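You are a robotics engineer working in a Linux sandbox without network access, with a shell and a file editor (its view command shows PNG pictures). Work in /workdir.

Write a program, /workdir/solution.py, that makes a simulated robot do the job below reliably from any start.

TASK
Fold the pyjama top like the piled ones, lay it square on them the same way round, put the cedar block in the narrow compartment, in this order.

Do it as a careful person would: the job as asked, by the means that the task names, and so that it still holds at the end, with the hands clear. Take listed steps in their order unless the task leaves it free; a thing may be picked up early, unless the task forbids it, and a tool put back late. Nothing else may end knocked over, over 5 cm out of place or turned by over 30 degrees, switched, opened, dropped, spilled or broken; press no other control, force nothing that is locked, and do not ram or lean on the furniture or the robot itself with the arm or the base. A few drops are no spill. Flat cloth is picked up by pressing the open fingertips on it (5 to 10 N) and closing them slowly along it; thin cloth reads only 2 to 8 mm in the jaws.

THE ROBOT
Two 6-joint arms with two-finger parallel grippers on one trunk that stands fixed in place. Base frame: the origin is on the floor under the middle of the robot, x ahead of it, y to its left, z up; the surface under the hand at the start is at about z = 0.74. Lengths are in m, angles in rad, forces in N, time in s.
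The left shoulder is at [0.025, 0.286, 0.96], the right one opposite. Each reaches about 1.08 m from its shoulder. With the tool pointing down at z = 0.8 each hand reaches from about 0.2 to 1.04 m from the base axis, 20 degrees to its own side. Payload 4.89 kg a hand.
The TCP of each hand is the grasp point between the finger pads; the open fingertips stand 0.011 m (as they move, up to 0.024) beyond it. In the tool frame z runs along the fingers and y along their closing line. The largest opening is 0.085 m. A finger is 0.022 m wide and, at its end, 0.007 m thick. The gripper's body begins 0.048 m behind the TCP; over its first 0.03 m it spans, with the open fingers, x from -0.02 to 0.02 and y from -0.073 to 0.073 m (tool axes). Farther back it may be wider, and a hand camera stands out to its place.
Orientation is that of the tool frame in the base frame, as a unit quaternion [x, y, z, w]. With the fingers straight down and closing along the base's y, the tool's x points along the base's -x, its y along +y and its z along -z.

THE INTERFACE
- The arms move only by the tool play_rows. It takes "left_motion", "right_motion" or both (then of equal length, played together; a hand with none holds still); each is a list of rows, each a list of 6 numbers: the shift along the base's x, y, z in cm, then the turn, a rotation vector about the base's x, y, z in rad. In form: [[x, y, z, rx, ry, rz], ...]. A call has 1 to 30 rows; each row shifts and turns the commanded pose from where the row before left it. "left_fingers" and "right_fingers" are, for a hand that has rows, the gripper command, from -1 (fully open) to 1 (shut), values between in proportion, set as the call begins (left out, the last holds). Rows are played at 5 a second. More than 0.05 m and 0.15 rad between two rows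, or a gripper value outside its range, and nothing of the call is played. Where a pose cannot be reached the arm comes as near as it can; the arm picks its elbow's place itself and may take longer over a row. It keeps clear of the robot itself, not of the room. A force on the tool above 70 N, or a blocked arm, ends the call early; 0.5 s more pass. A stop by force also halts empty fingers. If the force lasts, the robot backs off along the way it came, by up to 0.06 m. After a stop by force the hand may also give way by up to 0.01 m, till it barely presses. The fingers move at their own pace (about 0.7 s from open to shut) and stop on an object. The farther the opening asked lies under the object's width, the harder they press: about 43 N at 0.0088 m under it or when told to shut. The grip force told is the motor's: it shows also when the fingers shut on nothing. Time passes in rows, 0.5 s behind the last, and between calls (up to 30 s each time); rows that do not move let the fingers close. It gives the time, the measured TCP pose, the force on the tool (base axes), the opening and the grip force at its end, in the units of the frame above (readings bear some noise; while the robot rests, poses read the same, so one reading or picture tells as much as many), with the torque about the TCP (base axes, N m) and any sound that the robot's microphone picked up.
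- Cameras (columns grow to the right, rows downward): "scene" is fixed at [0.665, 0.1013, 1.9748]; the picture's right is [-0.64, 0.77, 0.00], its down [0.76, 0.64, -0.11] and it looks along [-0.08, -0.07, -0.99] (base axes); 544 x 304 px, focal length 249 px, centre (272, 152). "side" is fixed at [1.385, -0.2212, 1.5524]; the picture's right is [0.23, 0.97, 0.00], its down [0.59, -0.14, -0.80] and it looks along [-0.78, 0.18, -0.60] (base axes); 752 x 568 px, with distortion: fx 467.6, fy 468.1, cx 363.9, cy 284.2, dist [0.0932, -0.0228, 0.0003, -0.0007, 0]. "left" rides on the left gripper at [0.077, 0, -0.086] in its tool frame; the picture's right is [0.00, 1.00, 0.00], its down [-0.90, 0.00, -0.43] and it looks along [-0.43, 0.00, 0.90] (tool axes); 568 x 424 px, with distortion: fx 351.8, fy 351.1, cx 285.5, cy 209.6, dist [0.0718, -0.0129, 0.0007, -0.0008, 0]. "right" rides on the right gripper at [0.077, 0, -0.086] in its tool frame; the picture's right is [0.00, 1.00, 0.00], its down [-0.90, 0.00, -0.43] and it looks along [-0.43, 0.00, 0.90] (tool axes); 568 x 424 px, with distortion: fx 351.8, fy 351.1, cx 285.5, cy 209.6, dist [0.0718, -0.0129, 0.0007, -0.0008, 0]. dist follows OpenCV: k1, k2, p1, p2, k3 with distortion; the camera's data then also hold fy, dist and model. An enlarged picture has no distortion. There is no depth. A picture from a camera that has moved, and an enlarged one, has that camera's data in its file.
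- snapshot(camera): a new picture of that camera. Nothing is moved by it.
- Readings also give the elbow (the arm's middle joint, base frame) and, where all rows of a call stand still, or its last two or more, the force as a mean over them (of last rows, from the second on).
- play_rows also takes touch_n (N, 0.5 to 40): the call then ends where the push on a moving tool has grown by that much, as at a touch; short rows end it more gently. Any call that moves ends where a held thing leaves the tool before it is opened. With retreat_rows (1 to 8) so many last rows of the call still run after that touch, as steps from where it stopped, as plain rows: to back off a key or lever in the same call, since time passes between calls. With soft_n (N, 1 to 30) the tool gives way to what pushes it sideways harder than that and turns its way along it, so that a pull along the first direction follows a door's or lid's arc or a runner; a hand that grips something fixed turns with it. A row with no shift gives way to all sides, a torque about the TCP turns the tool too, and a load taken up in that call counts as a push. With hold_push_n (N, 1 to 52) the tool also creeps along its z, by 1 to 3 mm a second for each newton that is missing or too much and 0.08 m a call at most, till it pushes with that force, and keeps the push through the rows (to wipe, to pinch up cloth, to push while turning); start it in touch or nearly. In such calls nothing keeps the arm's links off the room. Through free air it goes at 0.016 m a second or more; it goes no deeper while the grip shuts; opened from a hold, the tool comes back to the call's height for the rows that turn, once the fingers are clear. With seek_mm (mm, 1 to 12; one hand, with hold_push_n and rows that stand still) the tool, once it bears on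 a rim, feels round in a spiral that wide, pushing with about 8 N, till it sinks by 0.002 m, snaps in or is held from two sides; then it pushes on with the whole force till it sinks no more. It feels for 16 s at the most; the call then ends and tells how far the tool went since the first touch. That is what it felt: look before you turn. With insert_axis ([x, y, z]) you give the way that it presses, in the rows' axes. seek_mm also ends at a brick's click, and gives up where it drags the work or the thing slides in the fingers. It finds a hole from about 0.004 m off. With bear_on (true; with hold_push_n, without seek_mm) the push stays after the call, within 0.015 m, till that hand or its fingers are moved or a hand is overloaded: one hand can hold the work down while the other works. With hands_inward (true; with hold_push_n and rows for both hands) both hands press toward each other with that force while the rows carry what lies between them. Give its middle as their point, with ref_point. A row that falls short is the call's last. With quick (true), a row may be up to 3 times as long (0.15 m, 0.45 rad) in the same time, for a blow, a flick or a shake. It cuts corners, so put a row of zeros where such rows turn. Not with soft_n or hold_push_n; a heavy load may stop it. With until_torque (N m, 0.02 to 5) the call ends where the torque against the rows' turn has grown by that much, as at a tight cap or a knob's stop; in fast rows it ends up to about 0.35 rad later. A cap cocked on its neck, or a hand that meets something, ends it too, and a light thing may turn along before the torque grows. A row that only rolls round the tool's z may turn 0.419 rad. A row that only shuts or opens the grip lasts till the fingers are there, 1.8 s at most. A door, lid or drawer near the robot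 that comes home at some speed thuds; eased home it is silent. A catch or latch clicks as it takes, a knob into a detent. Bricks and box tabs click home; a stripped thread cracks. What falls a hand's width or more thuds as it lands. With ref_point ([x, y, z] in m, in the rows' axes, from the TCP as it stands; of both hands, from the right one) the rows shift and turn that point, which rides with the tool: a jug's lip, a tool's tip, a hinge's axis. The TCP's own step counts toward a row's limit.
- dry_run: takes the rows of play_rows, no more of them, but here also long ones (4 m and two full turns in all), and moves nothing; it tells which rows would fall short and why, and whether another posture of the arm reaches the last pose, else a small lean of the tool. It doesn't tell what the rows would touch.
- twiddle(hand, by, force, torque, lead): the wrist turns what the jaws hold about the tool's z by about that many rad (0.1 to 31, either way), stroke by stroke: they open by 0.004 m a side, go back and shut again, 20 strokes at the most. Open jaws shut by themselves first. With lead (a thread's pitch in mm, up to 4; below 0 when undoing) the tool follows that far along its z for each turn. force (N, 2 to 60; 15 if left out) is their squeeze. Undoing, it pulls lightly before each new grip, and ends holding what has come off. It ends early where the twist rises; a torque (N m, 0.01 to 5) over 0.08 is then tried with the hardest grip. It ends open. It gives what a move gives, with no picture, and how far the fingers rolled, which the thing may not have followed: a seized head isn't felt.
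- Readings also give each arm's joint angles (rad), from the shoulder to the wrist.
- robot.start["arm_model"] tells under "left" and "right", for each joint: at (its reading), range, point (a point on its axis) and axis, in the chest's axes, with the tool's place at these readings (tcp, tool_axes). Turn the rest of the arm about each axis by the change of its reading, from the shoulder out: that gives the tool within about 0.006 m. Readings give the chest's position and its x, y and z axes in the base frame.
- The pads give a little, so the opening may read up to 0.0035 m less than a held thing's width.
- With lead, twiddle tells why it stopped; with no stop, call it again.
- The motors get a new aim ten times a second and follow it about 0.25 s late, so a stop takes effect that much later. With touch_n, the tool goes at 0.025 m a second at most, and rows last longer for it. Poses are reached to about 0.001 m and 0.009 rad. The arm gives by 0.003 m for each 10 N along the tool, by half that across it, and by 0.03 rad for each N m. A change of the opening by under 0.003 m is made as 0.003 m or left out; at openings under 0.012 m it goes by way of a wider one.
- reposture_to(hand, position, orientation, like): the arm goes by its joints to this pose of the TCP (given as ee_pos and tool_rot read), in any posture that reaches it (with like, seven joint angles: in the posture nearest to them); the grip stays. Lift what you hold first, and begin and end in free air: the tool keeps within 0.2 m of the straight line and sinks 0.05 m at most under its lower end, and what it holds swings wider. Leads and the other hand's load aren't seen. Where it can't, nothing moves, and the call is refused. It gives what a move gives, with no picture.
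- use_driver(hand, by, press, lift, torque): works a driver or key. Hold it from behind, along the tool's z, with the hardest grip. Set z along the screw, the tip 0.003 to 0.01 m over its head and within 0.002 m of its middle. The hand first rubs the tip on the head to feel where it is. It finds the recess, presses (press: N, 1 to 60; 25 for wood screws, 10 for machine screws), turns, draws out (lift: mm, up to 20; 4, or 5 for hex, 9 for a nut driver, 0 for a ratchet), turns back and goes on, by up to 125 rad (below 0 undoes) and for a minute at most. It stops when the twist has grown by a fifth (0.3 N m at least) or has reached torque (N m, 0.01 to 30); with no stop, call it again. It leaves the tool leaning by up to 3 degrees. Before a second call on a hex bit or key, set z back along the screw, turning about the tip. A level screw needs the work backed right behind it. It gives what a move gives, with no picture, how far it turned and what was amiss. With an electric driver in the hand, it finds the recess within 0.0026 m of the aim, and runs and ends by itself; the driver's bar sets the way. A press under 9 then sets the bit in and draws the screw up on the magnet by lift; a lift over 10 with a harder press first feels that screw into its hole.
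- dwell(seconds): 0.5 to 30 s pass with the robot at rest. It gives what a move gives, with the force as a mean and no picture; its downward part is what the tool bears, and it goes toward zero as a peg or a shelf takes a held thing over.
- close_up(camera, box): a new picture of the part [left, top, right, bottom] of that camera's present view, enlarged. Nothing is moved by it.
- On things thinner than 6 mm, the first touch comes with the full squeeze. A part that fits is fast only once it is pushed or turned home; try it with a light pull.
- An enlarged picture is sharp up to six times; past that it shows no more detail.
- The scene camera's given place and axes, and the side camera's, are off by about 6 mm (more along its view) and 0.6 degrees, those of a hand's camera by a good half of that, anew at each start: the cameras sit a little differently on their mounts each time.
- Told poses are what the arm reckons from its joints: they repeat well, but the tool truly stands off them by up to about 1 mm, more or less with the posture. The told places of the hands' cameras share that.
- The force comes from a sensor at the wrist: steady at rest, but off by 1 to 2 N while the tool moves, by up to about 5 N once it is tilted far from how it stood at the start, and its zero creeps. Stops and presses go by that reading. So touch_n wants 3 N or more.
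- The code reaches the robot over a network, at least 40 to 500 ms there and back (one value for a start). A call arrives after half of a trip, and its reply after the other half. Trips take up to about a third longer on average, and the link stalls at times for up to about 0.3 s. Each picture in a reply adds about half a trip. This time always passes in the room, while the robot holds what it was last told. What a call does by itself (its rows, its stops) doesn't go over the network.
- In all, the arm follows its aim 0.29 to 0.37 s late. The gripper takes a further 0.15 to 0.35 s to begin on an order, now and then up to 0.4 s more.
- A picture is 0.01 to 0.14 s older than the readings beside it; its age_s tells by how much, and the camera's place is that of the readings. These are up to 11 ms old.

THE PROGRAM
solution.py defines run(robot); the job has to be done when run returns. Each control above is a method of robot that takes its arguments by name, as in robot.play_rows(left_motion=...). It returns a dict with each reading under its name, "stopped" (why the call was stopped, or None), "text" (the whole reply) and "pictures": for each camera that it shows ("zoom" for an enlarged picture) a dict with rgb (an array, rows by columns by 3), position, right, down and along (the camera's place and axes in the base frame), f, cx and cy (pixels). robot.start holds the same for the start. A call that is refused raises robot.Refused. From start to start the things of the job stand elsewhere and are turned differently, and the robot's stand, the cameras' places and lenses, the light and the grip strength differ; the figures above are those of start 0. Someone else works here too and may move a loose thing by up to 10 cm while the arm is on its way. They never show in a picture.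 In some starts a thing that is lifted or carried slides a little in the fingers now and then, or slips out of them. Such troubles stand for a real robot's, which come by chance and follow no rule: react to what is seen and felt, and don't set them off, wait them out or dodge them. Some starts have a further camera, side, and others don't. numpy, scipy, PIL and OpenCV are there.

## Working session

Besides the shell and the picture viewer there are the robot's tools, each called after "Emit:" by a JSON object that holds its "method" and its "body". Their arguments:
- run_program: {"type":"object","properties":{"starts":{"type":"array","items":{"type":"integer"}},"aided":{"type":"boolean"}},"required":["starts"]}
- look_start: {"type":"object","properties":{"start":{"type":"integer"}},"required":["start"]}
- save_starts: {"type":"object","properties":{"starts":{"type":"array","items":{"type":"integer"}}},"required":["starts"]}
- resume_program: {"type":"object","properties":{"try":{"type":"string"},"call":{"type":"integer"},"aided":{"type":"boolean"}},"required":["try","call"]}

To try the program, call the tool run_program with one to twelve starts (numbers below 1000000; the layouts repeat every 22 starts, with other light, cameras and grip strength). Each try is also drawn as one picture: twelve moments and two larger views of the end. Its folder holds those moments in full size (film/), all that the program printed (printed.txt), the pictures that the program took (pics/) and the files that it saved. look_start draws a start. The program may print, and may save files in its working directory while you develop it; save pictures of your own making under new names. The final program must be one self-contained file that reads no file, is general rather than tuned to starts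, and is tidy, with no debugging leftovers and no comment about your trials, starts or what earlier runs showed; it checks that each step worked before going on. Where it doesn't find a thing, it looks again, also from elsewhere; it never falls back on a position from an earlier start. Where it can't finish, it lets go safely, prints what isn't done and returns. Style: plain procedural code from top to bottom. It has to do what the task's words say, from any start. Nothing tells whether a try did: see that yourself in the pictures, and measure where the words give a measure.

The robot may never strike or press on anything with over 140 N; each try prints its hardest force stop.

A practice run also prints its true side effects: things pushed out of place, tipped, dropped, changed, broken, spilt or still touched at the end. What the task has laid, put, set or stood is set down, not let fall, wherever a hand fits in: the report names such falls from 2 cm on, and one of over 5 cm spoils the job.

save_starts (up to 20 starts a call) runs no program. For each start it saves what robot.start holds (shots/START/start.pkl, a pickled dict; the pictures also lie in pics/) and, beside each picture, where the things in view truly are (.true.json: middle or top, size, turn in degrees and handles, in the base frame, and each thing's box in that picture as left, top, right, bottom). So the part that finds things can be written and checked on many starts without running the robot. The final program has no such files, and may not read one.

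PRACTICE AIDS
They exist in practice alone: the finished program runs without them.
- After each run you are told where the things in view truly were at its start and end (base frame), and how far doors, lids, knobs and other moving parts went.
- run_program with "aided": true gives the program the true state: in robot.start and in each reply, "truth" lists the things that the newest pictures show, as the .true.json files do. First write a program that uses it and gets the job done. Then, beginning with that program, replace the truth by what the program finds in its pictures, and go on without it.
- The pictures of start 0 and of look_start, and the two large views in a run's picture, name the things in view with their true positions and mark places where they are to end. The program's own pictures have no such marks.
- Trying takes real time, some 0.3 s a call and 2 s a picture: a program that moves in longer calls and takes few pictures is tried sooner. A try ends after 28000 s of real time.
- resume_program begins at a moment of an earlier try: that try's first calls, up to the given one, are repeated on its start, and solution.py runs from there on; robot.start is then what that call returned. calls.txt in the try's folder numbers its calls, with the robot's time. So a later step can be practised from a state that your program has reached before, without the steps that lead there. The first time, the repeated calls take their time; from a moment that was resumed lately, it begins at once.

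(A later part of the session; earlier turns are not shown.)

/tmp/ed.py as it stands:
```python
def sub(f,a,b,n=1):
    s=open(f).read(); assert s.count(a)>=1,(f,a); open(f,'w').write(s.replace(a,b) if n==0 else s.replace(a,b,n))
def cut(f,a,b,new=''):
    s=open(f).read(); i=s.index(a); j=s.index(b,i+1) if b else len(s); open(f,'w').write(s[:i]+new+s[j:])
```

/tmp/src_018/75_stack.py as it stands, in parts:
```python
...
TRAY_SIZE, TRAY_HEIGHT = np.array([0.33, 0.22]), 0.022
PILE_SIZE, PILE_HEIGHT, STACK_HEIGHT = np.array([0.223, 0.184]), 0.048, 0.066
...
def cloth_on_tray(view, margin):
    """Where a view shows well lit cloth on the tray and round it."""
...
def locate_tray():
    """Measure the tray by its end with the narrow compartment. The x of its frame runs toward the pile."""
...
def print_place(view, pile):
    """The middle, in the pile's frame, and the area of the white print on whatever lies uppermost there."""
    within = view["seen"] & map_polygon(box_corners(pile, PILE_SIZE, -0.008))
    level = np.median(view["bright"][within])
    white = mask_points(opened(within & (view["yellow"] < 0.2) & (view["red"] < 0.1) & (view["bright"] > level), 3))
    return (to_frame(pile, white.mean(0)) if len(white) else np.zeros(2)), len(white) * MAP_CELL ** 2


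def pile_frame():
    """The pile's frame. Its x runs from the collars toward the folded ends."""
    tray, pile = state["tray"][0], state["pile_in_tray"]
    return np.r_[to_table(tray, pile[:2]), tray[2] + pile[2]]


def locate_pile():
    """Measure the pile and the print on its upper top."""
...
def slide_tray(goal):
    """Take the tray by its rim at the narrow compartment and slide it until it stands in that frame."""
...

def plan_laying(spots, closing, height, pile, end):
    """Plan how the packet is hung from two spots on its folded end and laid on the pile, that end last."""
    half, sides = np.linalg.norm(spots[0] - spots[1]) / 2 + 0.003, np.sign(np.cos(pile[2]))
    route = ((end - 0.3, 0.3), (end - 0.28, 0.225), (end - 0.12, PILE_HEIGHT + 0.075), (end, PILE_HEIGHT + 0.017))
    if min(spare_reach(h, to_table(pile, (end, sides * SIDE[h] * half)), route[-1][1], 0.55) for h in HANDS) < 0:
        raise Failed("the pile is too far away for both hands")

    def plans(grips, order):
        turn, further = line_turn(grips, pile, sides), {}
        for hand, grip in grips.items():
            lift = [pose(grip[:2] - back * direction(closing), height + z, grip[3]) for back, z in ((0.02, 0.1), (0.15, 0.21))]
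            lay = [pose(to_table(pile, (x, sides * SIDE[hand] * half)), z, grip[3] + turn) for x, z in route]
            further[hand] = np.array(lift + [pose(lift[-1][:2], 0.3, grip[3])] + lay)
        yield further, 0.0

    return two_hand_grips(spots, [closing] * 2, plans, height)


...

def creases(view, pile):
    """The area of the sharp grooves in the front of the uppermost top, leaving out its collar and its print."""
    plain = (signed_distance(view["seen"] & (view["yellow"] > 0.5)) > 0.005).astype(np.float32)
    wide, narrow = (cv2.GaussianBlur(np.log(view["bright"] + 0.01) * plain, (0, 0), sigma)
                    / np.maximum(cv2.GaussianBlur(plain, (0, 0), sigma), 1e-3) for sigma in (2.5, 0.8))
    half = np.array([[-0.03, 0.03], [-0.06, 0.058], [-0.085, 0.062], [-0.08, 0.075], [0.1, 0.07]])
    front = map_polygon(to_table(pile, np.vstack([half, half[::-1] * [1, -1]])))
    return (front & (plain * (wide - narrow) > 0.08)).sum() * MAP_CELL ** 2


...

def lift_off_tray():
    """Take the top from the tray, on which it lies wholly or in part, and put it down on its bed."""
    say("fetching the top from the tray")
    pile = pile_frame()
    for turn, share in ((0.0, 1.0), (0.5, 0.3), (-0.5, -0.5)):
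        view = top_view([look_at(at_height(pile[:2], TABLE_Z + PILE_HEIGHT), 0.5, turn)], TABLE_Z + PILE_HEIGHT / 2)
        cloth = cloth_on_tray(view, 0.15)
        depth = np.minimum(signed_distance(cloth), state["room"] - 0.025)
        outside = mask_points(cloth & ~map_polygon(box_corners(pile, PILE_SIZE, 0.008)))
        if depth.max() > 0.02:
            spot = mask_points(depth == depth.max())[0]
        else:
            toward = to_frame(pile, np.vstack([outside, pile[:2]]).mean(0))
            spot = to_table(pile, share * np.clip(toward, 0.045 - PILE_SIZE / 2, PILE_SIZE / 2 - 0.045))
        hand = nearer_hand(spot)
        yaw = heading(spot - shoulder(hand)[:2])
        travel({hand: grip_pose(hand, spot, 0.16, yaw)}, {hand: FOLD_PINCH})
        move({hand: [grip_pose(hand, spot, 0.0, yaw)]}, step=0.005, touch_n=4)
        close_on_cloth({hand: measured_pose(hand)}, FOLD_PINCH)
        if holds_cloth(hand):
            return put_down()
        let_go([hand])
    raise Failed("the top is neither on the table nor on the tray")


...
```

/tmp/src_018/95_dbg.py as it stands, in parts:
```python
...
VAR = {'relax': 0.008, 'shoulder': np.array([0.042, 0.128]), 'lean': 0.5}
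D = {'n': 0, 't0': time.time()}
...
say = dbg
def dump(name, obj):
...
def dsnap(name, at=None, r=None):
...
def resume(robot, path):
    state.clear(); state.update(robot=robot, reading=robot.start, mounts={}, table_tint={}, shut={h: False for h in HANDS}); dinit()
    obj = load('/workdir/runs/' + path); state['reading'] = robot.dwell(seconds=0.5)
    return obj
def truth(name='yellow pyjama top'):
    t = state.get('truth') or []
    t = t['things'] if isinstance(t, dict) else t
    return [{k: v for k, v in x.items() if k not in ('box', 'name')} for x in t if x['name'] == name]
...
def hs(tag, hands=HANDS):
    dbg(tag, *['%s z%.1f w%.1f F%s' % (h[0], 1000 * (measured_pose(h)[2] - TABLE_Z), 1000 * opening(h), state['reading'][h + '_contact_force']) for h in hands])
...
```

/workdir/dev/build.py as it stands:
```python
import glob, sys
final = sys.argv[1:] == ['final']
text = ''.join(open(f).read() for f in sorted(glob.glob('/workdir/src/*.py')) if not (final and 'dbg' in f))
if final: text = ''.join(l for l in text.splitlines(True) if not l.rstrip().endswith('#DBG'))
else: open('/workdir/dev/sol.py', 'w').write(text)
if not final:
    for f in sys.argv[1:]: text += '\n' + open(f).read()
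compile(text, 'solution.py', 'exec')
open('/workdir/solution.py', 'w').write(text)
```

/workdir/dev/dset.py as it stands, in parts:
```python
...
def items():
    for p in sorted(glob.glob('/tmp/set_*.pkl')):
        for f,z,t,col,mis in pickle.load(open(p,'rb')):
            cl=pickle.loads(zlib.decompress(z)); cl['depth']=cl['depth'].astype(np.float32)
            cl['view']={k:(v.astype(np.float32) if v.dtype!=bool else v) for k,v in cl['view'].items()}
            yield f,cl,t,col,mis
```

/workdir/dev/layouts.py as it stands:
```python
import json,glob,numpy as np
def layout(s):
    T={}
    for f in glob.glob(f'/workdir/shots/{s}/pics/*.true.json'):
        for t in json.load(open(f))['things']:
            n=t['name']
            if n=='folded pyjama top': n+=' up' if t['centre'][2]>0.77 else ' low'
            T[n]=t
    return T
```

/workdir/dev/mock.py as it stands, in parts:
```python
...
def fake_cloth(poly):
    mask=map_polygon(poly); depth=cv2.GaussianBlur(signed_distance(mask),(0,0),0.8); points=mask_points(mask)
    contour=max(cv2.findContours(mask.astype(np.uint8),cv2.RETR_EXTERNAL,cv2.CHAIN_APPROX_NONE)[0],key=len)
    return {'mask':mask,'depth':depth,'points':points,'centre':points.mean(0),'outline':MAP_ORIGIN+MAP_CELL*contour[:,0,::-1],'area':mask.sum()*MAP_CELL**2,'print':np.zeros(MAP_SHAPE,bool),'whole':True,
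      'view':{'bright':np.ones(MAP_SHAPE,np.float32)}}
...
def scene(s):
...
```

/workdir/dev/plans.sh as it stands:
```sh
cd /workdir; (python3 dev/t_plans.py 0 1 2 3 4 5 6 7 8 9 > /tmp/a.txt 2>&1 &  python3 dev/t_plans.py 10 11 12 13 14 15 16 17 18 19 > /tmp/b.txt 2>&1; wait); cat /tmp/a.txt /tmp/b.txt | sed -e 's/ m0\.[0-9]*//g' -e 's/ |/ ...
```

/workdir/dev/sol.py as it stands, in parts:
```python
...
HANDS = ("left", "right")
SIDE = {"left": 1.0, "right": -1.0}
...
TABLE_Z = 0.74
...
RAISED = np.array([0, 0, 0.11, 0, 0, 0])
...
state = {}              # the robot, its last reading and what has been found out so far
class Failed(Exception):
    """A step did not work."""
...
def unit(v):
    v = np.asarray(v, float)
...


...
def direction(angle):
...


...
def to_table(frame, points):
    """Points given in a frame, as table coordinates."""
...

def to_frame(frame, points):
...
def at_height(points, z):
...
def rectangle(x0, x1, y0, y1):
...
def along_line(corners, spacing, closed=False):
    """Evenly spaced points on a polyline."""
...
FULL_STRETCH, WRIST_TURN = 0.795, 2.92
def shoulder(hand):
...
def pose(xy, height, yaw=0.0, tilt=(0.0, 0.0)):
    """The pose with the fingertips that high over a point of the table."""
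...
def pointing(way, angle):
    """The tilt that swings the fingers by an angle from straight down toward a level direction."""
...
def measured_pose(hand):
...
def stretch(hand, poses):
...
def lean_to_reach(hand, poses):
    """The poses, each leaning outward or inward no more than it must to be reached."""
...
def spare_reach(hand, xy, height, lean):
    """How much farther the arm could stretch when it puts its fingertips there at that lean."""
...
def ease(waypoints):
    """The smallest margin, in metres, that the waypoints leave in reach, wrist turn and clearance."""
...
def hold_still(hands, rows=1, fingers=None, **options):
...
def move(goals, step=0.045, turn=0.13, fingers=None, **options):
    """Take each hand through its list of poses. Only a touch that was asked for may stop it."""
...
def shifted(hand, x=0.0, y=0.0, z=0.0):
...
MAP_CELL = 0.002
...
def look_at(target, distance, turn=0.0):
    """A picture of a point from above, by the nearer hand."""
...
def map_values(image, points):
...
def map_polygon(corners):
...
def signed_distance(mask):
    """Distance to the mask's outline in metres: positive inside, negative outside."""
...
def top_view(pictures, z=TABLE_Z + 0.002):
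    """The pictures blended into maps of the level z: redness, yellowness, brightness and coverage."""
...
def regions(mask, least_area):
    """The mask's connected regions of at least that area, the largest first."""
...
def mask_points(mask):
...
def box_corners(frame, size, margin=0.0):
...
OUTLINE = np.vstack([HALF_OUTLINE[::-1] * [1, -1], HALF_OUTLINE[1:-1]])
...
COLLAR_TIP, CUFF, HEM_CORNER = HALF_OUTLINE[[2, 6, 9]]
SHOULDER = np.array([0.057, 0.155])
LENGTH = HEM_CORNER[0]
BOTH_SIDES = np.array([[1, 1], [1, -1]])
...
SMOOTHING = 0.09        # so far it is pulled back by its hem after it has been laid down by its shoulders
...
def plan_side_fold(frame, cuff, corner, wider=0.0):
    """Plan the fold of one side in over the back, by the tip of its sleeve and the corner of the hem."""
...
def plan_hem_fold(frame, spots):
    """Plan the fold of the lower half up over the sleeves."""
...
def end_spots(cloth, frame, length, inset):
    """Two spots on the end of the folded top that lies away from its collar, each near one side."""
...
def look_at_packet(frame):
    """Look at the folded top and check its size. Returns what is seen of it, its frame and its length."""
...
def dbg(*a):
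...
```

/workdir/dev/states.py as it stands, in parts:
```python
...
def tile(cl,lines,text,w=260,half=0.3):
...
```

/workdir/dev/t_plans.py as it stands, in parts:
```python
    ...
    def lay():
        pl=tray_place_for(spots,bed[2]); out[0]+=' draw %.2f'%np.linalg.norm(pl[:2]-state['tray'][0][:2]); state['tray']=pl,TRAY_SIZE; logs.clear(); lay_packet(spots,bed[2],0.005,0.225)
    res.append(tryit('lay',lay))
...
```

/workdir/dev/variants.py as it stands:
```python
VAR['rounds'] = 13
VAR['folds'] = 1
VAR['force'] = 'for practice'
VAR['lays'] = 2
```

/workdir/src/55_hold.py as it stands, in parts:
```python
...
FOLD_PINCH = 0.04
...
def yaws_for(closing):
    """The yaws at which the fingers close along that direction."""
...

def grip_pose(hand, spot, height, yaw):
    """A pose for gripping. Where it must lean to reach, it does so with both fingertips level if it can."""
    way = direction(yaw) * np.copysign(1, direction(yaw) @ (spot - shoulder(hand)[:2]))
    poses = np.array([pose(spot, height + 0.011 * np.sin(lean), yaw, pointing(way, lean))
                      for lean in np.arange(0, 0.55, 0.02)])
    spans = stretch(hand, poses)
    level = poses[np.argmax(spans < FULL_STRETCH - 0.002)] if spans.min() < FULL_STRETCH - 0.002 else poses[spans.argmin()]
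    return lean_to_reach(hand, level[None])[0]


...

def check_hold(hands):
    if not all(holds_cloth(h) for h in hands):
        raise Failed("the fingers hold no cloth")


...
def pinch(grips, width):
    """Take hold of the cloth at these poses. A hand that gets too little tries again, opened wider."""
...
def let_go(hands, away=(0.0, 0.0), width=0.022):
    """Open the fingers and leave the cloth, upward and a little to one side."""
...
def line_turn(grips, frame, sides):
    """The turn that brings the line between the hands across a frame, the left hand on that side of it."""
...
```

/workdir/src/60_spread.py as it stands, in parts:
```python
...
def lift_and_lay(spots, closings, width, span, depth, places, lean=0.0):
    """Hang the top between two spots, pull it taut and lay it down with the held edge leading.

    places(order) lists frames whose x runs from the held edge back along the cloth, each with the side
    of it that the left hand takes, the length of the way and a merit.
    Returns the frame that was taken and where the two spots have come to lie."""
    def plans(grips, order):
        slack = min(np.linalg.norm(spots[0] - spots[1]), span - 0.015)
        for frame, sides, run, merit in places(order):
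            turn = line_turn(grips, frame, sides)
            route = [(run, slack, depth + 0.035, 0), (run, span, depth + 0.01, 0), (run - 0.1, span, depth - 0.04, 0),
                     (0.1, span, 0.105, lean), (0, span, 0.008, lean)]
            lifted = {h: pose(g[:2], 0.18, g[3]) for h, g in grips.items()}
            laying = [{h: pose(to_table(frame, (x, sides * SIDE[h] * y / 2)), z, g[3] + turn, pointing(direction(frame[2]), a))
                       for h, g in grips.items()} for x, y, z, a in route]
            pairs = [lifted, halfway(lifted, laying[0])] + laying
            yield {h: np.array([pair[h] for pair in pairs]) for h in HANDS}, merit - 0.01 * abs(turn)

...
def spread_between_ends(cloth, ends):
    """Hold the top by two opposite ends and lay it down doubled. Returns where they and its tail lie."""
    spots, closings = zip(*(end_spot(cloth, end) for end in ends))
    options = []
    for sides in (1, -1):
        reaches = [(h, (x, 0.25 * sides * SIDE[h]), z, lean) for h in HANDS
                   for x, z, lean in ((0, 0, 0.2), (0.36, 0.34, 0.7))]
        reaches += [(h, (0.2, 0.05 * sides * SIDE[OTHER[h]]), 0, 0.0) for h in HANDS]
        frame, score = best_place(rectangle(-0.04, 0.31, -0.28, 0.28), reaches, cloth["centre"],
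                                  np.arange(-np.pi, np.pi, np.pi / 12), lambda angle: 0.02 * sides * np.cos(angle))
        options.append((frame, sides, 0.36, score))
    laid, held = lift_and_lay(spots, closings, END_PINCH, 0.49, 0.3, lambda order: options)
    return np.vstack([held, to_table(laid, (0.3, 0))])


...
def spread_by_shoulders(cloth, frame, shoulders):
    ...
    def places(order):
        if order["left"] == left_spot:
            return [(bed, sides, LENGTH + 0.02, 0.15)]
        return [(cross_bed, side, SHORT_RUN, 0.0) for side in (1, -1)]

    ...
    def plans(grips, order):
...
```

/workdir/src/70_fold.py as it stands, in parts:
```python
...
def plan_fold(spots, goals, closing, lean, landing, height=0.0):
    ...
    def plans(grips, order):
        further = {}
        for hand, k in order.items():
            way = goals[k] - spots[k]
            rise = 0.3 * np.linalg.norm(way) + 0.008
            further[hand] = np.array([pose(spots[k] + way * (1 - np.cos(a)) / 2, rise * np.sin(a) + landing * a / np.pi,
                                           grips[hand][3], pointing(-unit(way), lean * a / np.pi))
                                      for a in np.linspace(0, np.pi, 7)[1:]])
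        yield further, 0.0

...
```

```bash
cd /workdir; cat > /tmp/t5.py <<'E'
import sys; sys.path.insert(0,'/workdir/dev')
from mock import *
sol.dbg=lambda *a: None
T,m=scene(19)
def sc(f):
    try: return '%5.2f'%f()[0]
    except Failed: return '  -  '
foot=OUTLINE - np.outer((OUTLINE[:, 0] < CUFF[0] + 0.01) & (OUTLINE[:, 0] >= SHOULDER[0] - 0.01), [SMOOTHING - 0.01, 0])
for ang in eval(sys.argv[1]):
    print('angle',ang)
    for y in np.arange(-0.1,0.4,0.04):
        for x in np.arange(0.46,0.7,0.01):
            bed=np.array([x,y,ang]); room=map_values(state['room'],to_table(bed,along_line(foot,0.02,True))).min()
            if room>0.008: break
        else: continue
        print('  x %.2f y %.2f'%(x,y),sc(lambda: plan_side_fold(bed,CUFF,HEM_CORNER)),sc(lambda: plan_side_fold(bed,CUFF*[1,-1],HEM_CORNER*[1,-1])),sc(lambda: plan_hem_fold(bed,[LENGTH,0.07]*BOTH_SIDES)))
E
python3 /tmp/t5.py '[-0.6,-0.45,-0.3,-0.15]' > /tmp/a.txt & python3 /tmp/t5.py '[0,0.15,0.3,0.45]' > /tmp/b.txt; wait; paste /tmp/a.txt /tmp/b.txt | expand -t 40
```

```text
angle -0.6                              angle 0
  x 0.68 y 0.10   -    0.04   -           x 0.51 y 0.06   -     -   -0.07
  x 0.63 y 0.14   -    0.04   -           x 0.51 y 0.10   -     -   -0.10
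  x 0.59 y 0.18   -    0.04   -           x 0.51 y 0.14   -     -   -0.13
  x 0.59 y 0.22   -    0.04   -           x 0.51 y 0.18   -     -   -0.20
  x 0.59 y 0.26   -    0.04   -           x 0.51 y 0.22   -     -     -  
  x 0.59 y 0.30   -    0.04   -           x 0.51 y 0.26   -     -     -  
  x 0.59 y 0.34   -    0.04   -           x 0.51 y 0.30   -     -     -  
  x 0.59 y 0.38   -    0.04   -           x 0.51 y 0.34   -     -     -  
angle -0.45                             angle 0.15
  x 0.67 y 0.06   -    0.01   -           x 0.53 y 0.02  0.01   -   -0.23
  x 0.58 y 0.10   -    0.04 -0.41         x 0.53 y 0.06   -     -   -0.27
  x 0.56 y 0.14   -    0.04 -0.27         x 0.53 y 0.10   -     -   -0.36
  x 0.56 y 0.18   -    0.04 -0.26         x 0.53 y 0.14   -     -     -  
  x 0.56 y 0.22   -    0.04   -           x 0.53 y 0.18   -     -     -  
  x 0.56 y 0.26   -    0.04   -           x 0.53 y 0.22   -     -     -  
  x 0.56 y 0.30   -    0.04   -           x 0.53 y 0.26   -     -     -  
  x 0.56 y 0.34   -    0.02 -0.12         x 0.53 y 0.30   -     -     -  
  x 0.56 y 0.38   -     -     -           x 0.53 y 0.34   -     -     -  
angle -0.3                              angle 0.3
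  x 0.55 y 0.06   -    0.04 -0.33         x 0.55 y 0.02  0.03 -0.08   -  
  x 0.55 y 0.10   -    0.04 -0.27         x 0.55 y 0.06  0.02 -0.04   -  
  x 0.55 y 0.14   -    0.04 -0.22         x 0.55 y 0.10  0.01 -0.02   -  
  x 0.55 y 0.18   -    0.04 -0.18         x 0.55 y 0.14   -   -0.03   -  
  x 0.55 y 0.22   -    0.03 -0.16         x 0.55 y 0.18   -     -     -  
  x 0.55 y 0.26   -    0.02 -0.16         x 0.55 y 0.22   -     -     -  
  x 0.55 y 0.30   -     -   -0.20         x 0.55 y 0.26   -     -     -  
  x 0.55 y 0.34   -     -     -           x 0.55 y 0.30   -     -     -  
  x 0.55 y 0.38   -     -     -           x 0.55 y 0.34   -     -     -  
angle -0.15                             angle 0.45
  x 0.53 y 0.06   -    0.03 -0.17         x 0.56 y 0.02  0.04 -0.04   -  
  x 0.53 y 0.10   -    0.02 -0.15         x 0.56 y 0.06  0.04 -0.01   -  
  x 0.53 y 0.14   -    0.01 -0.15         x 0.56 y 0.10  0.02  0.00   -  
  x 0.53 y 0.18   -    0.00 -0.15         x 0.56 y 0.14   -   -0.01   -  
  x 0.53 y 0.22   -     -   -0.18         x 0.56 y 0.18   -     -     -  
  x 0.53 y 0.26   -     -   -0.21         x 0.56 y 0.22 -0.11   -     -  
  x 0.53 y 0.30   -     -     -           x 0.56 y 0.26   -     -     -  
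  x 0.53 y 0.34   -     -     -         
  x 0.53 y 0.38   -     -     -         
```

```bash
cd /workdir; cat > /tmp/e3.py <<'E'
import sys; sys.path.insert(0,'/tmp')
from ed import *
f='src/55_hold.py'
cut(f,'def grip_pose(','def check_hold(','''def grip_pose(hand, spot, height, yaw, least_lean=0.0):
    """A pose for gripping. Where it must lean to reach, it does so with both fingertips level if it can."""
    way = direction(yaw) * np.copysign(1, direction(yaw) @ (spot - shoulder(hand)[:2]))
    poses = np.array([pose(spot, height + 0.011 * np.sin(lean), yaw, pointing(way, lean))
                      for lean in np.arange(least_lean, 0.55, 0.02)])
    spans = np.maximum(stretch(hand, poses), FULL_STRETCH - 0.002)
    return lean_to_reach(hand, poses[spans.argmin()][None])[0]


def lean_cost(grip):
    """A cost for a grip's lean, high where it lifts one fingertip above the other."""
    return 0.1 * np.linalg.norm(grip[4:]) + 0.7 * abs(grip[4:] @ direction(grip[3]))


def grip_choices(hand, spot, closing, height):
    """Poses with which a hand can pinch at a spot, each with a cost that grows with its lean and its turn."""
    choices = []
    for turn, lean in itertools.product((0.0, 0.5, -0.5, 0.9, -0.9), (0.0, 0.3)):
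        for yaw in yaws_for(closing + turn):
            grip = grip_pose(hand, spot, height, yaw, lean)
            choices.append((lean_cost(grip) + 0.002 * abs(yaw) + 0.06 * abs(turn), grip))
    return choices


def two_hand_grips(spots, closings, plans, height=0.0):
    """Share two spots between the hands and choose their grips so that a plan is easiest to carry out.

    plans(grips, order) yields each hand's further poses with a cost; order tells which spot each hand has.
    Returns the best plan's score, its grips and its further poses."""
    pairs, best = [], (-0.3, None, None)
    for order in ({"left": 0, "right": 1}, {"left": 1, "right": 0}):
        if min(spare_reach(h, spots[k], height, 0.5) for h, k in order.items()) > -0.02:
            choices = (grip_choices(h, spots[k], closings[k], height) for h, k in order.items())
            pairs += [(a + b, {"left": left, "right": right}, order) for (a, left), (b, right) in itertools.product(*choices)]
    for cost, grips, order in sorted(pairs, key=lambda pair: pair[0])[:200]:
        if 0.04 - cost < best[0]:
            break
        room = ease({h: np.array([g + RAISED, g]) for h, g in grips.items()})
        for further, extra in plans(grips, order) if room > 0.004 else ():
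            if min(room, 0.04) - cost - extra > best[0]:
                margin = ease({h: np.vstack([grips[h], further[h], further[h][-1] + RAISED]) for h in HANDS})
                score = min(margin, room, 0.04) - cost - extra
                if margin > 0.004 and score > best[0]:
                    best = score, grips, further
    if best[1] is None:
        raise Failed("the two spots cannot be held at once")
    dbg('grips', [best[0]], 0, best[1]) #DBG
    return best


''')
f='src/60_spread.py'
sub(f,'the length of the way and a merit.','the length of the way and a cost.')
sub(f,'for frame, sides, run, merit in places(order):','for frame, sides, run, cost in places(order):')
sub(f,'merit - 0.01 * abs(turn)','cost + 0.01 * abs(turn)')
sub(f,'options.append((frame, sides, 0.36, score))\n','options.append((frame, sides, 0.36, -score))\n    options = [option[:3] + (option[3] - min(o[3] for o in options),) for option in options]\n')
sub(f,'LENGTH + 0.02, 0.15)]','LENGTH + 0.02, 0.0)]')
sub(f,'SHORT_RUN, 0.0) for side','SHORT_RUN, 0.12) for side')
f='src/70_fold.py'
sub(f,'''            further[hand] = np.array([pose(spots[k] + way * (1 - np.cos(a)) / 2, rise * np.sin(a) + landing * a / np.pi,
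                                           grips[hand][3], pointing(-unit(way), lean * a / np.pi))
                                      for a in np.linspace(0, np.pi, 7)[1:]])
''','''            further[hand] = np.array([pose(spots[k] + way * (1 - np.cos(np.pi * s)) / 2, rise * np.sin(np.pi * s) + landing * s,
                                           grips[hand][3], pointing(-unit(way), lean * s) + (1 - s) * grips[hand][4:])
                                      for s in np.linspace(0, 1, 7)[1:]])
''')
E
python3 /tmp/e3.py; python3 dev/build.py; sed -i 's/np.arange(-0.1,0.4,0.04)/np.arange(-0.1,0.2,0.04)/' /tmp/t5.py; time (python3 /tmp/t5.py '[-0.45,-0.3,-0.15]' > /tmp/a.txt & python3 /tmp/t5.py '[0,0.15,0.3]' > /tmp/b.txt; wait); paste /tmp/a.txt /tmp/b.txt | expand -t 40
```

```text
angle -0.45                             angle 0
  x 0.67 y 0.06   -    0.00   -           x 0.51 y 0.06 -0.06 -0.03 -0.05
  x 0.58 y 0.10   -    0.04 -0.16         x 0.51 y 0.10 -0.07 -0.03 -0.04
  x 0.56 y 0.14   -    0.04 -0.07         x 0.51 y 0.14 -0.07 -0.07 -0.05
  x 0.56 y 0.18   -    0.04 -0.08         x 0.51 y 0.18 -0.09   -   -0.07
angle -0.3                              angle 0.15
  x 0.55 y 0.06   -    0.04 -0.08         x 0.53 y 0.02  0.00   -   -0.07
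  x 0.55 y 0.10   -    0.04 -0.08         x 0.53 y 0.06 -0.03   -   -0.08
  x 0.55 y 0.14   -    0.04 -0.08         x 0.53 y 0.10 -0.04   -   -0.09
  x 0.55 y 0.18   -    0.04 -0.09         x 0.53 y 0.14 -0.06   -     -  
angle -0.15                               x 0.53 y 0.18 -0.07   -     -  
  x 0.53 y 0.06 -0.12  0.03 -0.07       angle 0.3
  x 0.53 y 0.10 -0.13  0.02 -0.07         x 0.55 y 0.02  0.03 -0.05   -  
  x 0.53 y 0.14 -0.13  0.01 -0.08         x 0.55 y 0.06  0.02 -0.04   -  
  x 0.53 y 0.18 -0.12 -0.01 -0.08         x 0.55 y 0.10 -0.02 -0.02   -  
                                          x 0.55 y 0.14 -0.05 -0.03   -  
                                          x 0.55 y 0.18 -0.07   -     -  
real	0m25.450s
user	0m36.394s
sys	0m0.132s
```

```bash
cd /workdir; time bash dev/plans.sh
```

```text
0.2s s0 near .21 pile [0.78 .33 .09] bed [ .76 -0.1 3.14] room .067 cross [ 0.5 0. -1.57] draw .06 resh .03 cross .02 crossF .02 bedF -0.10 smooth .03 hem .04 s0 .04 s1 .04 fh .03 lay .03
0.6s s1 near .27 pile [ .87 .28 -0.05] bed [ .76 -0.12 3.14] room .058 cross [ .53 0. -1.57] draw .10 resh .03 cross .02 crossF .02 bedF -0.10 smooth .03 hem .03 s0 .04 s1 .04 fh .03 lay .03
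0.2s s2 near .26 pile [0.82 .34 .14] bed [ .76 -0.1 3.14] room .067 cross [ .53 0. -1.57] draw .12 resh .03 cross .02 crossF .02 bedF -0.10 smooth .03 hem .04 s0 .04 s1 .04 fh .03 lay .03
0.2s s3 near .21 pile [ .77 .29 -0.07] bed [ .76 -0.12 3.14] room .062 cross [ 0.5 0. -1.57] draw .00 resh .03 cross .02 crossF .02 bedF -0.10 smooth .03 hem .03 s0 .04 s1 .04 fh .03 lay .03
4.1s s4 near .31 pile [ 0.5 -0.38 3.07] bed [0.39 0. .15] room -0.018 cross [ .58 -0.02 1.57] draw .00 resh .03 cross .03 crossF .02 bedF -0.10 smooth .03 hem .04 s0 .02 s1 .02 fh .03 lay .03
0.1s s5 near .21 pile [0.81 .44 .07] bed [0.76 0. 3.14] room .081 cross [ 0.5 0. -1.57] draw .20 resh .03 cross .02 crossF .02 bedF -0.10 smooth .03 hem .04 s0 .04 s1 .04 fh .03 lay .03
0.2s s6 near .31 pile [ .91 .37 -0.07] bed [ 0.8 -0.05 3.14] room .071 cross [ .58 .03 -1.57] draw .24 resh .03 cross .02 crossF .02 bedF -0.10 smooth .03 hem .04 s0 .04 s1 .04 fh .03 lay .03
0.2s s7 near .21 pile [0.77 .28 .03] bed [ .76 -0.12 3.14] room .060 cross [ 0.5 0. -1.57] draw .04 resh .03 cross .02 crossF .02 bedF -0.10 smooth .03 hem .03 s0 .04 s1 .04 fh .03 lay .03
3.7s s8 near .21 pile [ 0.4 -0.29 -3.12] bed [ .36 .13 -0.3 ] room .040 cross [0.5 0. 1.57] draw .04 resh .03 cross -0.01 crossF .03 bedF -0.11 smooth .03 hem .04 s0 .02 s1 .04 fh .03 lay .03
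2.0s s9 near .21 pile [ .78 .23 -0.05] bed [ .76 -0.17 3.29] room .071 cross [ 0.5 0. -1.57] draw .00 resh .03 cross .03 crossF .02 bedF -0.10 smooth .03 hem .04 s0 .03 s1 .04 fh .03 lay .03
1.7s s10 near .31 pile [0.9 .29 .05] bed [ 0.8 -0.12 3.29] room .053 cross [ .58 .03 -1.57] draw .16 resh .03 cross .03 crossF .02 bedF -0.10 smooth .03 hem .04 s0 .04 s1 .04 fh .03 lay .03
0.7s s11 near .21 pile [ .39 -0.48 3.07] bed [ .34 -0.02 .15] room .032 cross [0.5 0. 1.57] draw .12 resh .03 cross .03 crossF .02 bedF -0.10 smooth .03 hem .04 s0 .04 s1 .04 fh .03 lay .02
0.2s s12 near .21 pile [0.76 .34 0. ] bed [ .74 -0.07 3.14] room .062 cross [ 0.5 0. -1.57] draw .04 resh .03 cross .02 crossF .02 bedF -0.10 smooth .03 hem .04 s0 .04 s1 .04 fh .03 lay .03
0.2s s13 near .26 pile [ .86 .34 -0.05] bed [ .76 -0.07 3.14] room .066 cross [ .53 0. -1.57] draw .14 resh .03 cross .02 crossF .02 bedF -0.10 smooth .03 hem .03 s0 .04 s1 .04 fh .03 lay .03
0.2s s14 near .31 pile [0.9 .38 .02] bed [ 0.8 -0.05 3.14] room .069 cross [ .58 .03 -1.57] draw .22 resh .03 cross .02 crossF .02 bedF -0.10 smooth .03 hem .04 s0 .04 s1 .04 fh .03 lay .03
1.1s s15 near .37 pile [0.94 .34 .07] bed [ 0.8 -0.05 3.14] room .015 cross [ .63 .08 -1.57] draw .22 resh .03 cross .02 crossF .02 bedF -0.10 smooth .03 hem .04 s0 .04 s1 .04 fh .03 lay .03
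2.4s s16 near .26 pile [ .48 -0.34 -3.05] bed [ .38 .08 -0.15] room .027 cross [0.53 0. 1.57] draw .00 resh .03 cross .02 crossF .03 bedF -0.10 smooth .03 hem .04 s0 .02 s1 .04 fh .03 lay .03
0.2s s17 near .26 pile [0.86 .33 0. ] bed [ .76 -0.1 3.14] room .080 cross [ .53 0. -1.57] draw .14 resh .03 cross .02 crossF .02 bedF -0.10 smooth .03 hem .04 s0 .04 s1 .04 fh .03 lay .03
0.8s s18 near .25 pile [ 0.4 -0.48 -3.14] bed [ .34 -0.02 .15] room .034 cross [0.5 0. 1.57] draw .14 resh .03 cross .03 crossF .02 bedF -0.10 smooth .03 hem .04 s0 .04 s1 .04 fh .03 lay .02
14.3s s19 near .46 pile [ .64 -0.33 -3.04] bed [0.5 .03 0. ] room -0.048 cross [ .69 -0.07 1.57] draw .00 resh .03 cross .02 crossF .02 bedF -0.10 smooth .03 hem .04 s0 -0.06 s1 -0.05 fh -0.01 lay .03
real	0m50.991s
user	1m17.872s
sys	0m0.315s
```

```bash
cd /workdir; cat > /tmp/e4.py <<'E'
import sys; sys.path.insert(0,'/tmp')
from ed import *
sub('src/55_hold.py','(-0.3, None, None)','(-0.4, None, None)')
f='src/75_stack.py'
cut(f,'def plan_laying(','def creases(','''def plan_laying(spots, closing, pile, length):
    """Plan how the packet is hung from two spots on its folded end and laid on the pile, that end last."""
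    half, sides, end = np.linalg.norm(spots[0] - spots[1]) / 2 + 0.003, np.sign(np.cos(pile[2])), length / 2 - VAR.get('back', 0.021)
    route = ((end - 0.3, 0.3), (end - 0.28, 0.225), (end - 0.12, PILE_HEIGHT + 0.075), (end, PILE_HEIGHT + VAR.get('drop', 0.017)))
    if min(spare_reach(h, to_table(pile, (end, sides * SIDE[h] * half)), route[-1][1], 0.55) for h in HANDS) < 0:
        raise Failed("the pile is too far away for both hands")

    def plans(grips, order):
        turn, further, twist = line_turn(grips, pile, sides), {}, 0.0
        for hand, grip in grips.items():
            tilt = to_table([0, 0, turn], grip[4:])
            lift = [pose(grip[:2] - back * direction(closing), z, grip[3], grip[4:])
                    for back, z in ((0.02, 0.105), (0.15, 0.215), (0.15, 0.3))]
            lay = [pose(to_table(pile, (x, sides * SIDE[hand] * half + VAR.get('y', 0.0) + VAR.get('slew', 0.0) * (end - x))), z, grip[3] + turn, tilt) for x, z in route]
            further[hand] = np.array(lift + lay)
            twist += abs((lean_to_reach(hand, lay[-1:])[0, 4:] - tilt) @ direction(pile[2]))
        yield further, VAR.get('twist', 0.0) * twist

    return two_hand_grips(spots, [closing] * 2, plans, 0.005)


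def tray_place_for(spots, closing, length):
    """Where the tray has to stand, slid along its length no farther than need be, for both hands to reach the pile."""
    tray, pile, options = state["tray"][0], pile_frame(), []
    for slide in [0.0] + list(np.arange(0.04, 0.31, 0.02)):
        shift = np.r_[-slide * direction(tray[2]), 0]
        corners = to_frame(state["table"][0], box_corners(tray + shift, TRAY_SIZE))
        if slide and (np.abs(corners) > state["table"][1] / 2 - 0.01).any():
            break
        try:
            options.append((plan_laying(spots, closing, pile + shift, length)[0], tray + shift))
        except Failed:
            continue
        if options[-1][0] > VAR.get('enough', 0.015):
            break
    if not options:
        raise Failed("both hands cannot reach the pile")
    dbg('tray place', max(options, key=lambda option: option[0]), tray) #DBG
    return max(options, key=lambda option: option[0])[1]


def lay_packet(cloth, frame, length):
    """Hang the packet from its folded end and lay it on the pile, which turns its collar to the top."""
    pile = pile_frame()
    _, grips, further = plan_laying(end_spots(cloth, frame, length, 0.018), frame[2], pile, length)
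    pinch(grips, VAR.get('pinch', FOLD_PINCH))
    move({h: p[:4] for h, p in further.items()}, step=0.03)
    check_hold(HANDS)
    dsnap('carry', r=110) #DBG
    move({h: p[4:] for h, p in further.items()}, step=0.025)
    hs('down') #DBG
    dbg('lean', [np.linalg.norm(measured_pose(h)[4:]) for h in HANDS]) #DBG
    if VAR.get('stroke'): #DBG
        hold_still(HANDS, 1, {h: 0.018 for h in HANDS}); move({h: [shifted(h, *(VAR['stroke'] * direction(pile[2])), 0.003)] for h in HANDS}, step=0.008) #DBG
    let_go(HANDS, 0.6 * direction(pile[2]), 0.018)


''')
cut(f,'def creases(','def lift_off_tray(','''def creases(view, frame):
    """The area of the sharp grooves in the front of the uppermost top, below its collar and beside its print."""
    plain = (signed_distance(view["seen"] & (view["yellow"] > 0.5)) > 0.005).astype(np.float32)
    wide, narrow = (cv2.GaussianBlur(np.log(view["bright"] + 0.01) * plain, (0, 0), sigma)
                    / np.maximum(cv2.GaussianBlur(plain, (0, 0), sigma), 1e-3) for sigma in (2.5, 0.8))
    front = map_polygon(to_table(frame, rectangle(-0.015, 0.1, -0.07, 0.07)))
    return (front & (plain * (wide - narrow) > 0.08)).sum() * MAP_CELL ** 2


def check_stack():
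    """Check that the top lies square on the pile, smooth and with its print where the piled ones have theirs."""
    locate_tray()
    pile = pile_frame()
    picture = look_at(at_height(pile[:2], TABLE_Z + STACK_HEIGHT), 0.46)
    blobs = regions(cloth_on_tray(top_view([picture], TABLE_Z + STACK_HEIGHT - 0.006), 0.05), 0.01)
    points = to_frame(pile, mask_points(blobs[0])) if blobs else np.zeros((1, 2))
    beyond = np.r_[-points.min(0), points.max(0)] - np.tile(PILE_SIZE / 2, 2)
    view = top_view([picture], TABLE_Z + STACK_HEIGHT)
    place, area = print_place(view, pile)
    shift, share = place - state["print"][0], area / state["print"][1]
    grooves = creases(view, np.r_[to_table(pile, shift), pile[2]])
    dump('stack', [picture]) #DBG
    dbg('on pile: beyond', (1000 * beyond).round(), 'print', (1000 * shift).round(), '%.2f' % share, 'creases %.0f' % (1e6 * grooves), judged()) #DBG
    dsnap('done', at=np.r_[pile[:2], 0.79], r=60) #DBG
    checks = {"stands out": np.abs(beyond).max() < 0.017, "lies off the middle": np.abs(shift).max() < 0.02,
              "is creased": share > 0.88 and grooves < 0.0001}
    for flaw, fine in checks.items():
        if not fine:
            raise Failed(f"the top on the pile {flaw}")
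    if VAR.get('force') and not D.get('forced'): D['forced'] = True; raise Failed('for practice') #DBG


def lay_on_pile(cloth, frame, length):
    """Lay the folded top on the pile. Where both hands do not reach that, the tray is slid nearer first."""
    tray = locate_tray()
    place = tray_place_for(end_spots(cloth, frame, length, 0.018), frame[2], length)
    if np.linalg.norm(place[:2] - tray[:2]) > 0.01:
        say("sliding the tray within reach of both hands")
        state.setdefault("tray_home", tray)
        slide_tray(place)
    locate_pile()
    packet = look_at_packet(frame)
    say("laying the top on the pile")
    lay_packet(*packet)
    check_stack()


''')
f='src/95_dbg.py'
open(f,'a').write('''def judged():
    t = truth()
    if not t: return ''
    pile = pile_frame(); c = to_frame(pile, np.array(t[0]['corners'])[:, :2]); c = c[np.lexsort((c[:, 1], c[:, 0] > 0))]
    c = np.vstack([sorted(c[c[:, 0] < 0].tolist(), key=lambda p: p[1]), sorted(c[c[:, 0] > 0].tolist(), key=lambda p: p[1])])
    return 'TRUE c %s neck %s mid %s top %.3f' % ((1000 * c).round().astype(int).tolist(), (1000 * to_frame(pile, t[0]['neck'][:2])).round(), (1000 * to_frame(pile, t[0]['centre'][:2])).round(), t[0]['top_z'])
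''')
f='dev/t_plans.py'
sub(f,'tray_place_for(spots,bed[2])','tray_place_for(spots,bed[2],0.225)')
sub(f,'lay_packet(spots,bed[2],0.005,0.225)','lay_packet(fake_cloth(to_table(bed,rectangle(0,0.225,-.09,.09))),bed,0.225)')
E
python3 /tmp/e4.py
cat > dev/e_lay.py <<'E'
def run(robot):
    s = int(re.search(r'start(\d+)', os.getcwd()).group(1))
    d = sorted(f for f in os.listdir('/workdir/runs/018_start%d' % s) if f.endswith('top.pkl'))[-1]
    resume(robot, '018_start%d/%s' % (s, d))
    name, var = open('/workdir/dev/queue.txt').read().strip().split('\n')[int(os.getcwd().split('/')[-1][:3]) - FIRST].split(' ', 1)
    VAR.update(eval(var)); VAR['force'] = None; dbg('variant', name, var)
    try:
        lay_packet(*look_at_packet(state['bed']))
        check_stack()
    except Failed as e: dbg('failed', e)
E
for s in 14 2 15 16; do t=$(grep -m1 "laying the top on" runs/018_start$s/log.txt | sed -E 's/^\[ *[0-9]+ +([0-9.]+)\].*/\1/'); echo $s $t; grep -n -B1 -A2 " ${t%.*}\.[0-9]" runs/018_start$s/calls.txt | cut -c1-100 | head -8; done; head -3 runs/018_start14/calls.txt | cut -c1-200
```

```text
14 323.7
145-145 321.1 s snapshot
146:146 323.7 s play_rows
147-147 324.0 s snapshot
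148-148 324.4 s snapshot
2 301.1
141-141 298.2 s snapshot
142:142 301.1 s play_rows
143:143 301.3 s snapshot
144:144 301.7 s snapshot
145-145 305.6 s play_rows
146-146 307.1 s play_rows
15 489.1
238-238 486.8 s snapshot
239:239 489.1 s play_rows
240:240 489.2 s snapshot
241:241 489.3 s snapshot
242-242 493.2 s play_rows
243-243 494.5 s play_rows
16 270.1
142-142 267.7 s snapshot
143:143 270.1 s play_rows
144:144 270.1 s snapshot
145:145 270.2 s snapshot
146-146 274.0 s play_rows
147-147 275.3 s play_rows
1 2.5 s play_rows
2 2.7 s snapshot
3 3.1 s snapshot
```

```bash
cd /workdir; sed -i 's/^def run(robot):/FIRST = 19\ndef run(robot):/' dev/e_lay.py; cat > dev/queue.txt <<'E'
base {}
twist {'twist':0.2}
stroke {'twist':0.2,'stroke':0.02}
pinch {'twist':0.2,'pinch':0.03}
E
python3 dev/build.py dev/e_lay.py
```

```text
(no output)
```

Emit:
{"method": "resume_program", "body": {"try": "018_start14", "call": 146, "aided": true}}

```text
start 14: the program ran to its end; ended at 360 s after 20 calls; force stops 0; side effects: linen tray was pushed out of place; picture: runs/019_start14/film.png
truly, at the start (base frame, m): yellow pyjama top middle [0.682, -0.467, 0.775], its own corners (two of the hem, then the upper outer ends) [[0.749, -0.44, 0.742], [0.696, -0.463, 0.741], [0.608, -0.401, 0.745], [0.765, -0.499, 0.741]], the middle of its top edge [0.583, -0.489, 0.742], 19% lying open; cedar block middle [0.909, 0.545, 0.751], turned -159.0 degrees; narrow compartment top [0.732, 0.378, 0.746], turned 90.0 degrees; linen tray middle [0.856, 0.378, 0.751], turned 90.0 degrees; folded pyjama top middle [0.9, 0.375, 0.777], turned 91.0 degrees
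truly, at the end (base frame, m): yellow pyjama top middle [0.702, 0.366, 0.8], its own corners (two of the hem, then the upper outer ends) [[0.599, 0.325, 0.795], [0.592, 0.39, 0.796], [0.672, 0.294, 0.795], [0.669, 0.407, 0.806]], the middle of its top edge [0.594, 0.338, 0.795], 26% lying open; cedar block middle [0.909, 0.545, 0.751], turned -159.0 degrees; narrow compartment top [0.513, 0.374, 0.746], turned 91.0 degrees; folded pyjama top middle [0.681, 0.374, 0.777], turned 92.0 degrees; folded pyjama top middle [0.67, 0.381, 0.756], turned 90.0 degrees; linen tray middle [0.637, 0.377, 0.751], turned 91.0 degrees
```

Emit:
{"method": "resume_program", "body": {"try": "018_start14", "call": 146, "aided": true}}

```text
start 14: the program ran to its end; ended at 361 s after 20 calls; force stops 0; side effects: linen tray was pushed out of place; picture: runs/020_start14/film.png
truly, at the start (base frame, m): yellow pyjama top middle [0.682, -0.467, 0.775], its own corners (two of the hem, then the upper outer ends) [[0.749, -0.44, 0.742], [0.696, -0.463, 0.741], [0.608, -0.401, 0.745], [0.765, -0.499, 0.741]], the middle of its top edge [0.583, -0.489, 0.742], 19% lying open; cedar block middle [0.909, 0.545, 0.751], turned -159.0 degrees; narrow compartment top [0.732, 0.378, 0.746], turned 90.0 degrees; linen tray middle [0.856, 0.378, 0.751], turned 90.0 degrees; folded pyjama top middle [0.9, 0.375, 0.777], turned 91.0 degrees
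truly, at the end (base frame, m): yellow pyjama top middle [0.701, 0.367, 0.8], its own corners (two of the hem, then the upper outer ends) [[0.598, 0.327, 0.797], [0.591, 0.39, 0.795], [0.671, 0.295, 0.796], [0.667, 0.406, 0.806]], the middle of its top edge [0.594, 0.34, 0.797], 26% lying open; cedar block middle [0.909, 0.545, 0.751], turned -159.0 degrees; narrow compartment top [0.513, 0.374, 0.746], turned 91.0 degrees; folded pyjama top middle [0.681, 0.374, 0.777], turned 92.0 degrees; folded pyjama top middle [0.67, 0.381, 0.756], turned 90.0 degrees; linen tray middle [0.637, 0.377, 0.751], turned 91.0 degrees
```

Emit:
{"method": "resume_program", "body": {"try": "018_start14", "call": 146, "aided": true}}

```text
start 14: the program ran to its end; ended at 366 s after 22 calls; force stops 0; side effects: linen tray was pushed out of place; picture: runs/021_start14/film.png
truly, at the start (base frame, m): yellow pyjama top middle [0.682, -0.467, 0.775], its own corners (two of the hem, then the upper outer ends) [[0.749, -0.44, 0.742], [0.696, -0.463, 0.741], [0.608, -0.401, 0.745], [0.765, -0.499, 0.741]], the middle of its top edge [0.583, -0.489, 0.742], 19% lying open; cedar block middle [0.909, 0.545, 0.751], turned -159.0 degrees; narrow compartment top [0.732, 0.378, 0.746], turned 90.0 degrees; linen tray middle [0.856, 0.378, 0.751], turned 90.0 degrees; folded pyjama top middle [0.9, 0.375, 0.777], turned 91.0 degrees
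truly, at the end (base frame, m): yellow pyjama top middle [0.701, 0.367, 0.8], its own corners (two of the hem, then the upper outer ends) [[0.598, 0.329, 0.796], [0.59, 0.39, 0.796], [0.671, 0.293, 0.796], [0.667, 0.406, 0.806]], the middle of its top edge [0.593, 0.34, 0.797], 26% lying open; cedar block middle [0.909, 0.545, 0.751], turned -159.0 degrees; narrow compartment top [0.513, 0.374, 0.746], turned 91.0 degrees; folded pyjama top middle [0.681, 0.374, 0.777], turned 92.0 degrees; folded pyjama top middle [0.67, 0.381, 0.756], turned 90.0 degrees; linen tray middle [0.637, 0.377, 0.751], turned 91.0 degrees
```

Emit:
{"method": "resume_program", "body": {"try": "018_start14", "call": 146, "aided": true}}

```text
start 14: the program ran to its end; ended at 363 s after 20 calls; force stops 0; side effects: linen tray was pushed out of place; picture: runs/022_start14/film.png
truly, at the start (base frame, m): yellow pyjama top middle [0.682, -0.467, 0.775], its own corners (two of the hem, then the upper outer ends) [[0.749, -0.44, 0.742], [0.696, -0.463, 0.741], [0.608, -0.401, 0.745], [0.765, -0.499, 0.741]], the middle of its top edge [0.583, -0.489, 0.742], 19% lying open; cedar block middle [0.909, 0.545, 0.751], turned -159.0 degrees; narrow compartment top [0.732, 0.378, 0.746], turned 90.0 degrees; linen tray middle [0.856, 0.378, 0.751], turned 90.0 degrees; folded pyjama top middle [0.9, 0.375, 0.777], turned 91.0 degrees
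truly, at the end (base frame, m): yellow pyjama top middle [0.688, 0.37, 0.8], its own corners (two of the hem, then the upper outer ends) [[0.586, 0.337, 0.796], [0.581, 0.415, 0.8], [0.648, 0.308, 0.796], [0.652, 0.403, 0.802]], the middle of its top edge [0.58, 0.354, 0.795], 27% lying open; cedar block middle [0.909, 0.545, 0.751], turned -159.0 degrees; narrow compartment top [0.513, 0.374, 0.746], turned 91.0 degrees; folded pyjama top middle [0.681, 0.374, 0.777], turned 92.0 degrees; folded pyjama top middle [0.67, 0.381, 0.756], turned 90.0 degrees; linen tray middle [0.637, 0.377, 0.751], turned 91.0 degrees
```

```bash
cd /workdir; cat > dev/lays.sh <<'E'
cd /workdir; for d in $(ls -d runs/$1); do echo "$d $(grep -hE "variant|lean|on pile|failed" $d/log.txt | sed -E 's/^\[[^]]*\]//; s/([0-9]\.[0-9]{2})[0-9]{5,}/\1/g' | tr -d '\n' | tr -s ' ')"; done; python3 dev/v_stack.py "$1" ${2:-260} 1 ${3:-6}
E
bash dev/lays.sh '0[12][9012]_start14'
```

```text
runs/019_start14  variant base {} lean [0.00, 0.49] on pile: beyond [-2. 11. 7. -3.] print [6. 3.] 0.98 creases 248 TRUE c [[-88, -83], [-73, 88], [113, -78], [110, 78]] neck [-88. -29.] mid [21. -8.] top 0.822 failed the top on the pile is creased
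runs/020_start14  variant twist {'twist':0.2} lean [0.00, 0.48] on pile: beyond [-4. 14. 6. -2.] print [6. 3.] 0.96 creases 228 TRUE c [[-59, -110], [-76, 88], [111, -79], [111, 77]] neck [-88. -27.] mid [21. -7.] top 0.821 failed the top on the pile is creased
runs/021_start14  variant stroke {'twist':0.2,'stroke':0.02} lean [0.00, 0.48] on pile: beyond [-3. 11. 9. -5.] print [7. 4.] 0.97 creases 248 TRUE c [[-88, -81], [-73, 89], [115, -77], [111, 77]] neck [-89. -27.] mid [21. -7.] top 0.819 failed the top on the pile is creased
runs/022_start14  variant pinch {'twist':0.2,'pinch':0.03} lean [0.00, 0.49] on pile: beyond [ 6. 9. -0. 2.] print [-3. 3.] 1.04 creases 8 TRUE c [[-80, -101], [-85, 97], [106, -82], [106, 74]] neck [-101. -12.] mid [ 8. -3.] top 0.818
```

```bash
cd /workdir; for d in runs/0{19,20,21,22}_start14; do stat -c '%y %n' $d/solution.py $d/log.txt $d/film.png | cut -c12-19,36-; grep -E "pinched|down" $d/log.txt | cut -c1-120; done
```

```text
07:27:02 runs/019_start14/solution.py
07:53:57 runs/019_start14/log.txt
00:00:00 runs/019_start14/film.png
[1434 336.4] pinched l z6.7 w6.8 F[2.1, -1.5, 7.3] r z6.8 w7.6 F[1.0, 0.7, 7.2]
[1565 350.4] down l z65.6 w6.4 F[-0.4, -3.0, 1.5] r z65.6 w7.6 F[-0.5, 2.2, 0.7]
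07:55:34 runs/020_start14/solution.py
07:59:29 runs/020_start14/log.txt
00:00:00 runs/020_start14/film.png
[  66 336.9] pinched l z6.6 w6.8 F[0.5, -0.7, 7.2] r z6.8 w7.6 F[1.2, 0.8, 6.4]
[ 198 350.9] down l z65.5 w6.4 F[-0.2, -2.7, 1.0] r z66.1 w7.6 F[-0.3, 2.0, 0.3]
08:00:41 runs/021_start14/solution.py
08:05:17 runs/021_start14/log.txt
00:00:00 runs/021_start14/film.png
[  63 337.2] pinched l z6.7 w6.8 F[1.2, -0.8, 6.4] r z6.8 w7.6 F[-1.1, -0.3, 6.9]
[ 194 352.1] down l z65.3 w6.4 F[-0.7, -2.4, 1.3] r z65.9 w7.6 F[-0.7, 3.2, 1.4]
08:06:32 runs/022_start14/solution.py
08:12:24 runs/022_start14/log.txt
00:00:00 runs/022_start14/film.png
[  71 336.8] pinched l z6.8 w4.8 F[1.7, -0.6, 7.3] r z7.1 w6.0 F[0.7, 0.9, 6.3]
[ 321 351.7] down l z66.5 w4.4 F[-0.9, -2.0, 1.0] r z66.0 w5.6 F[0.3, 1.1, 0.5]
```

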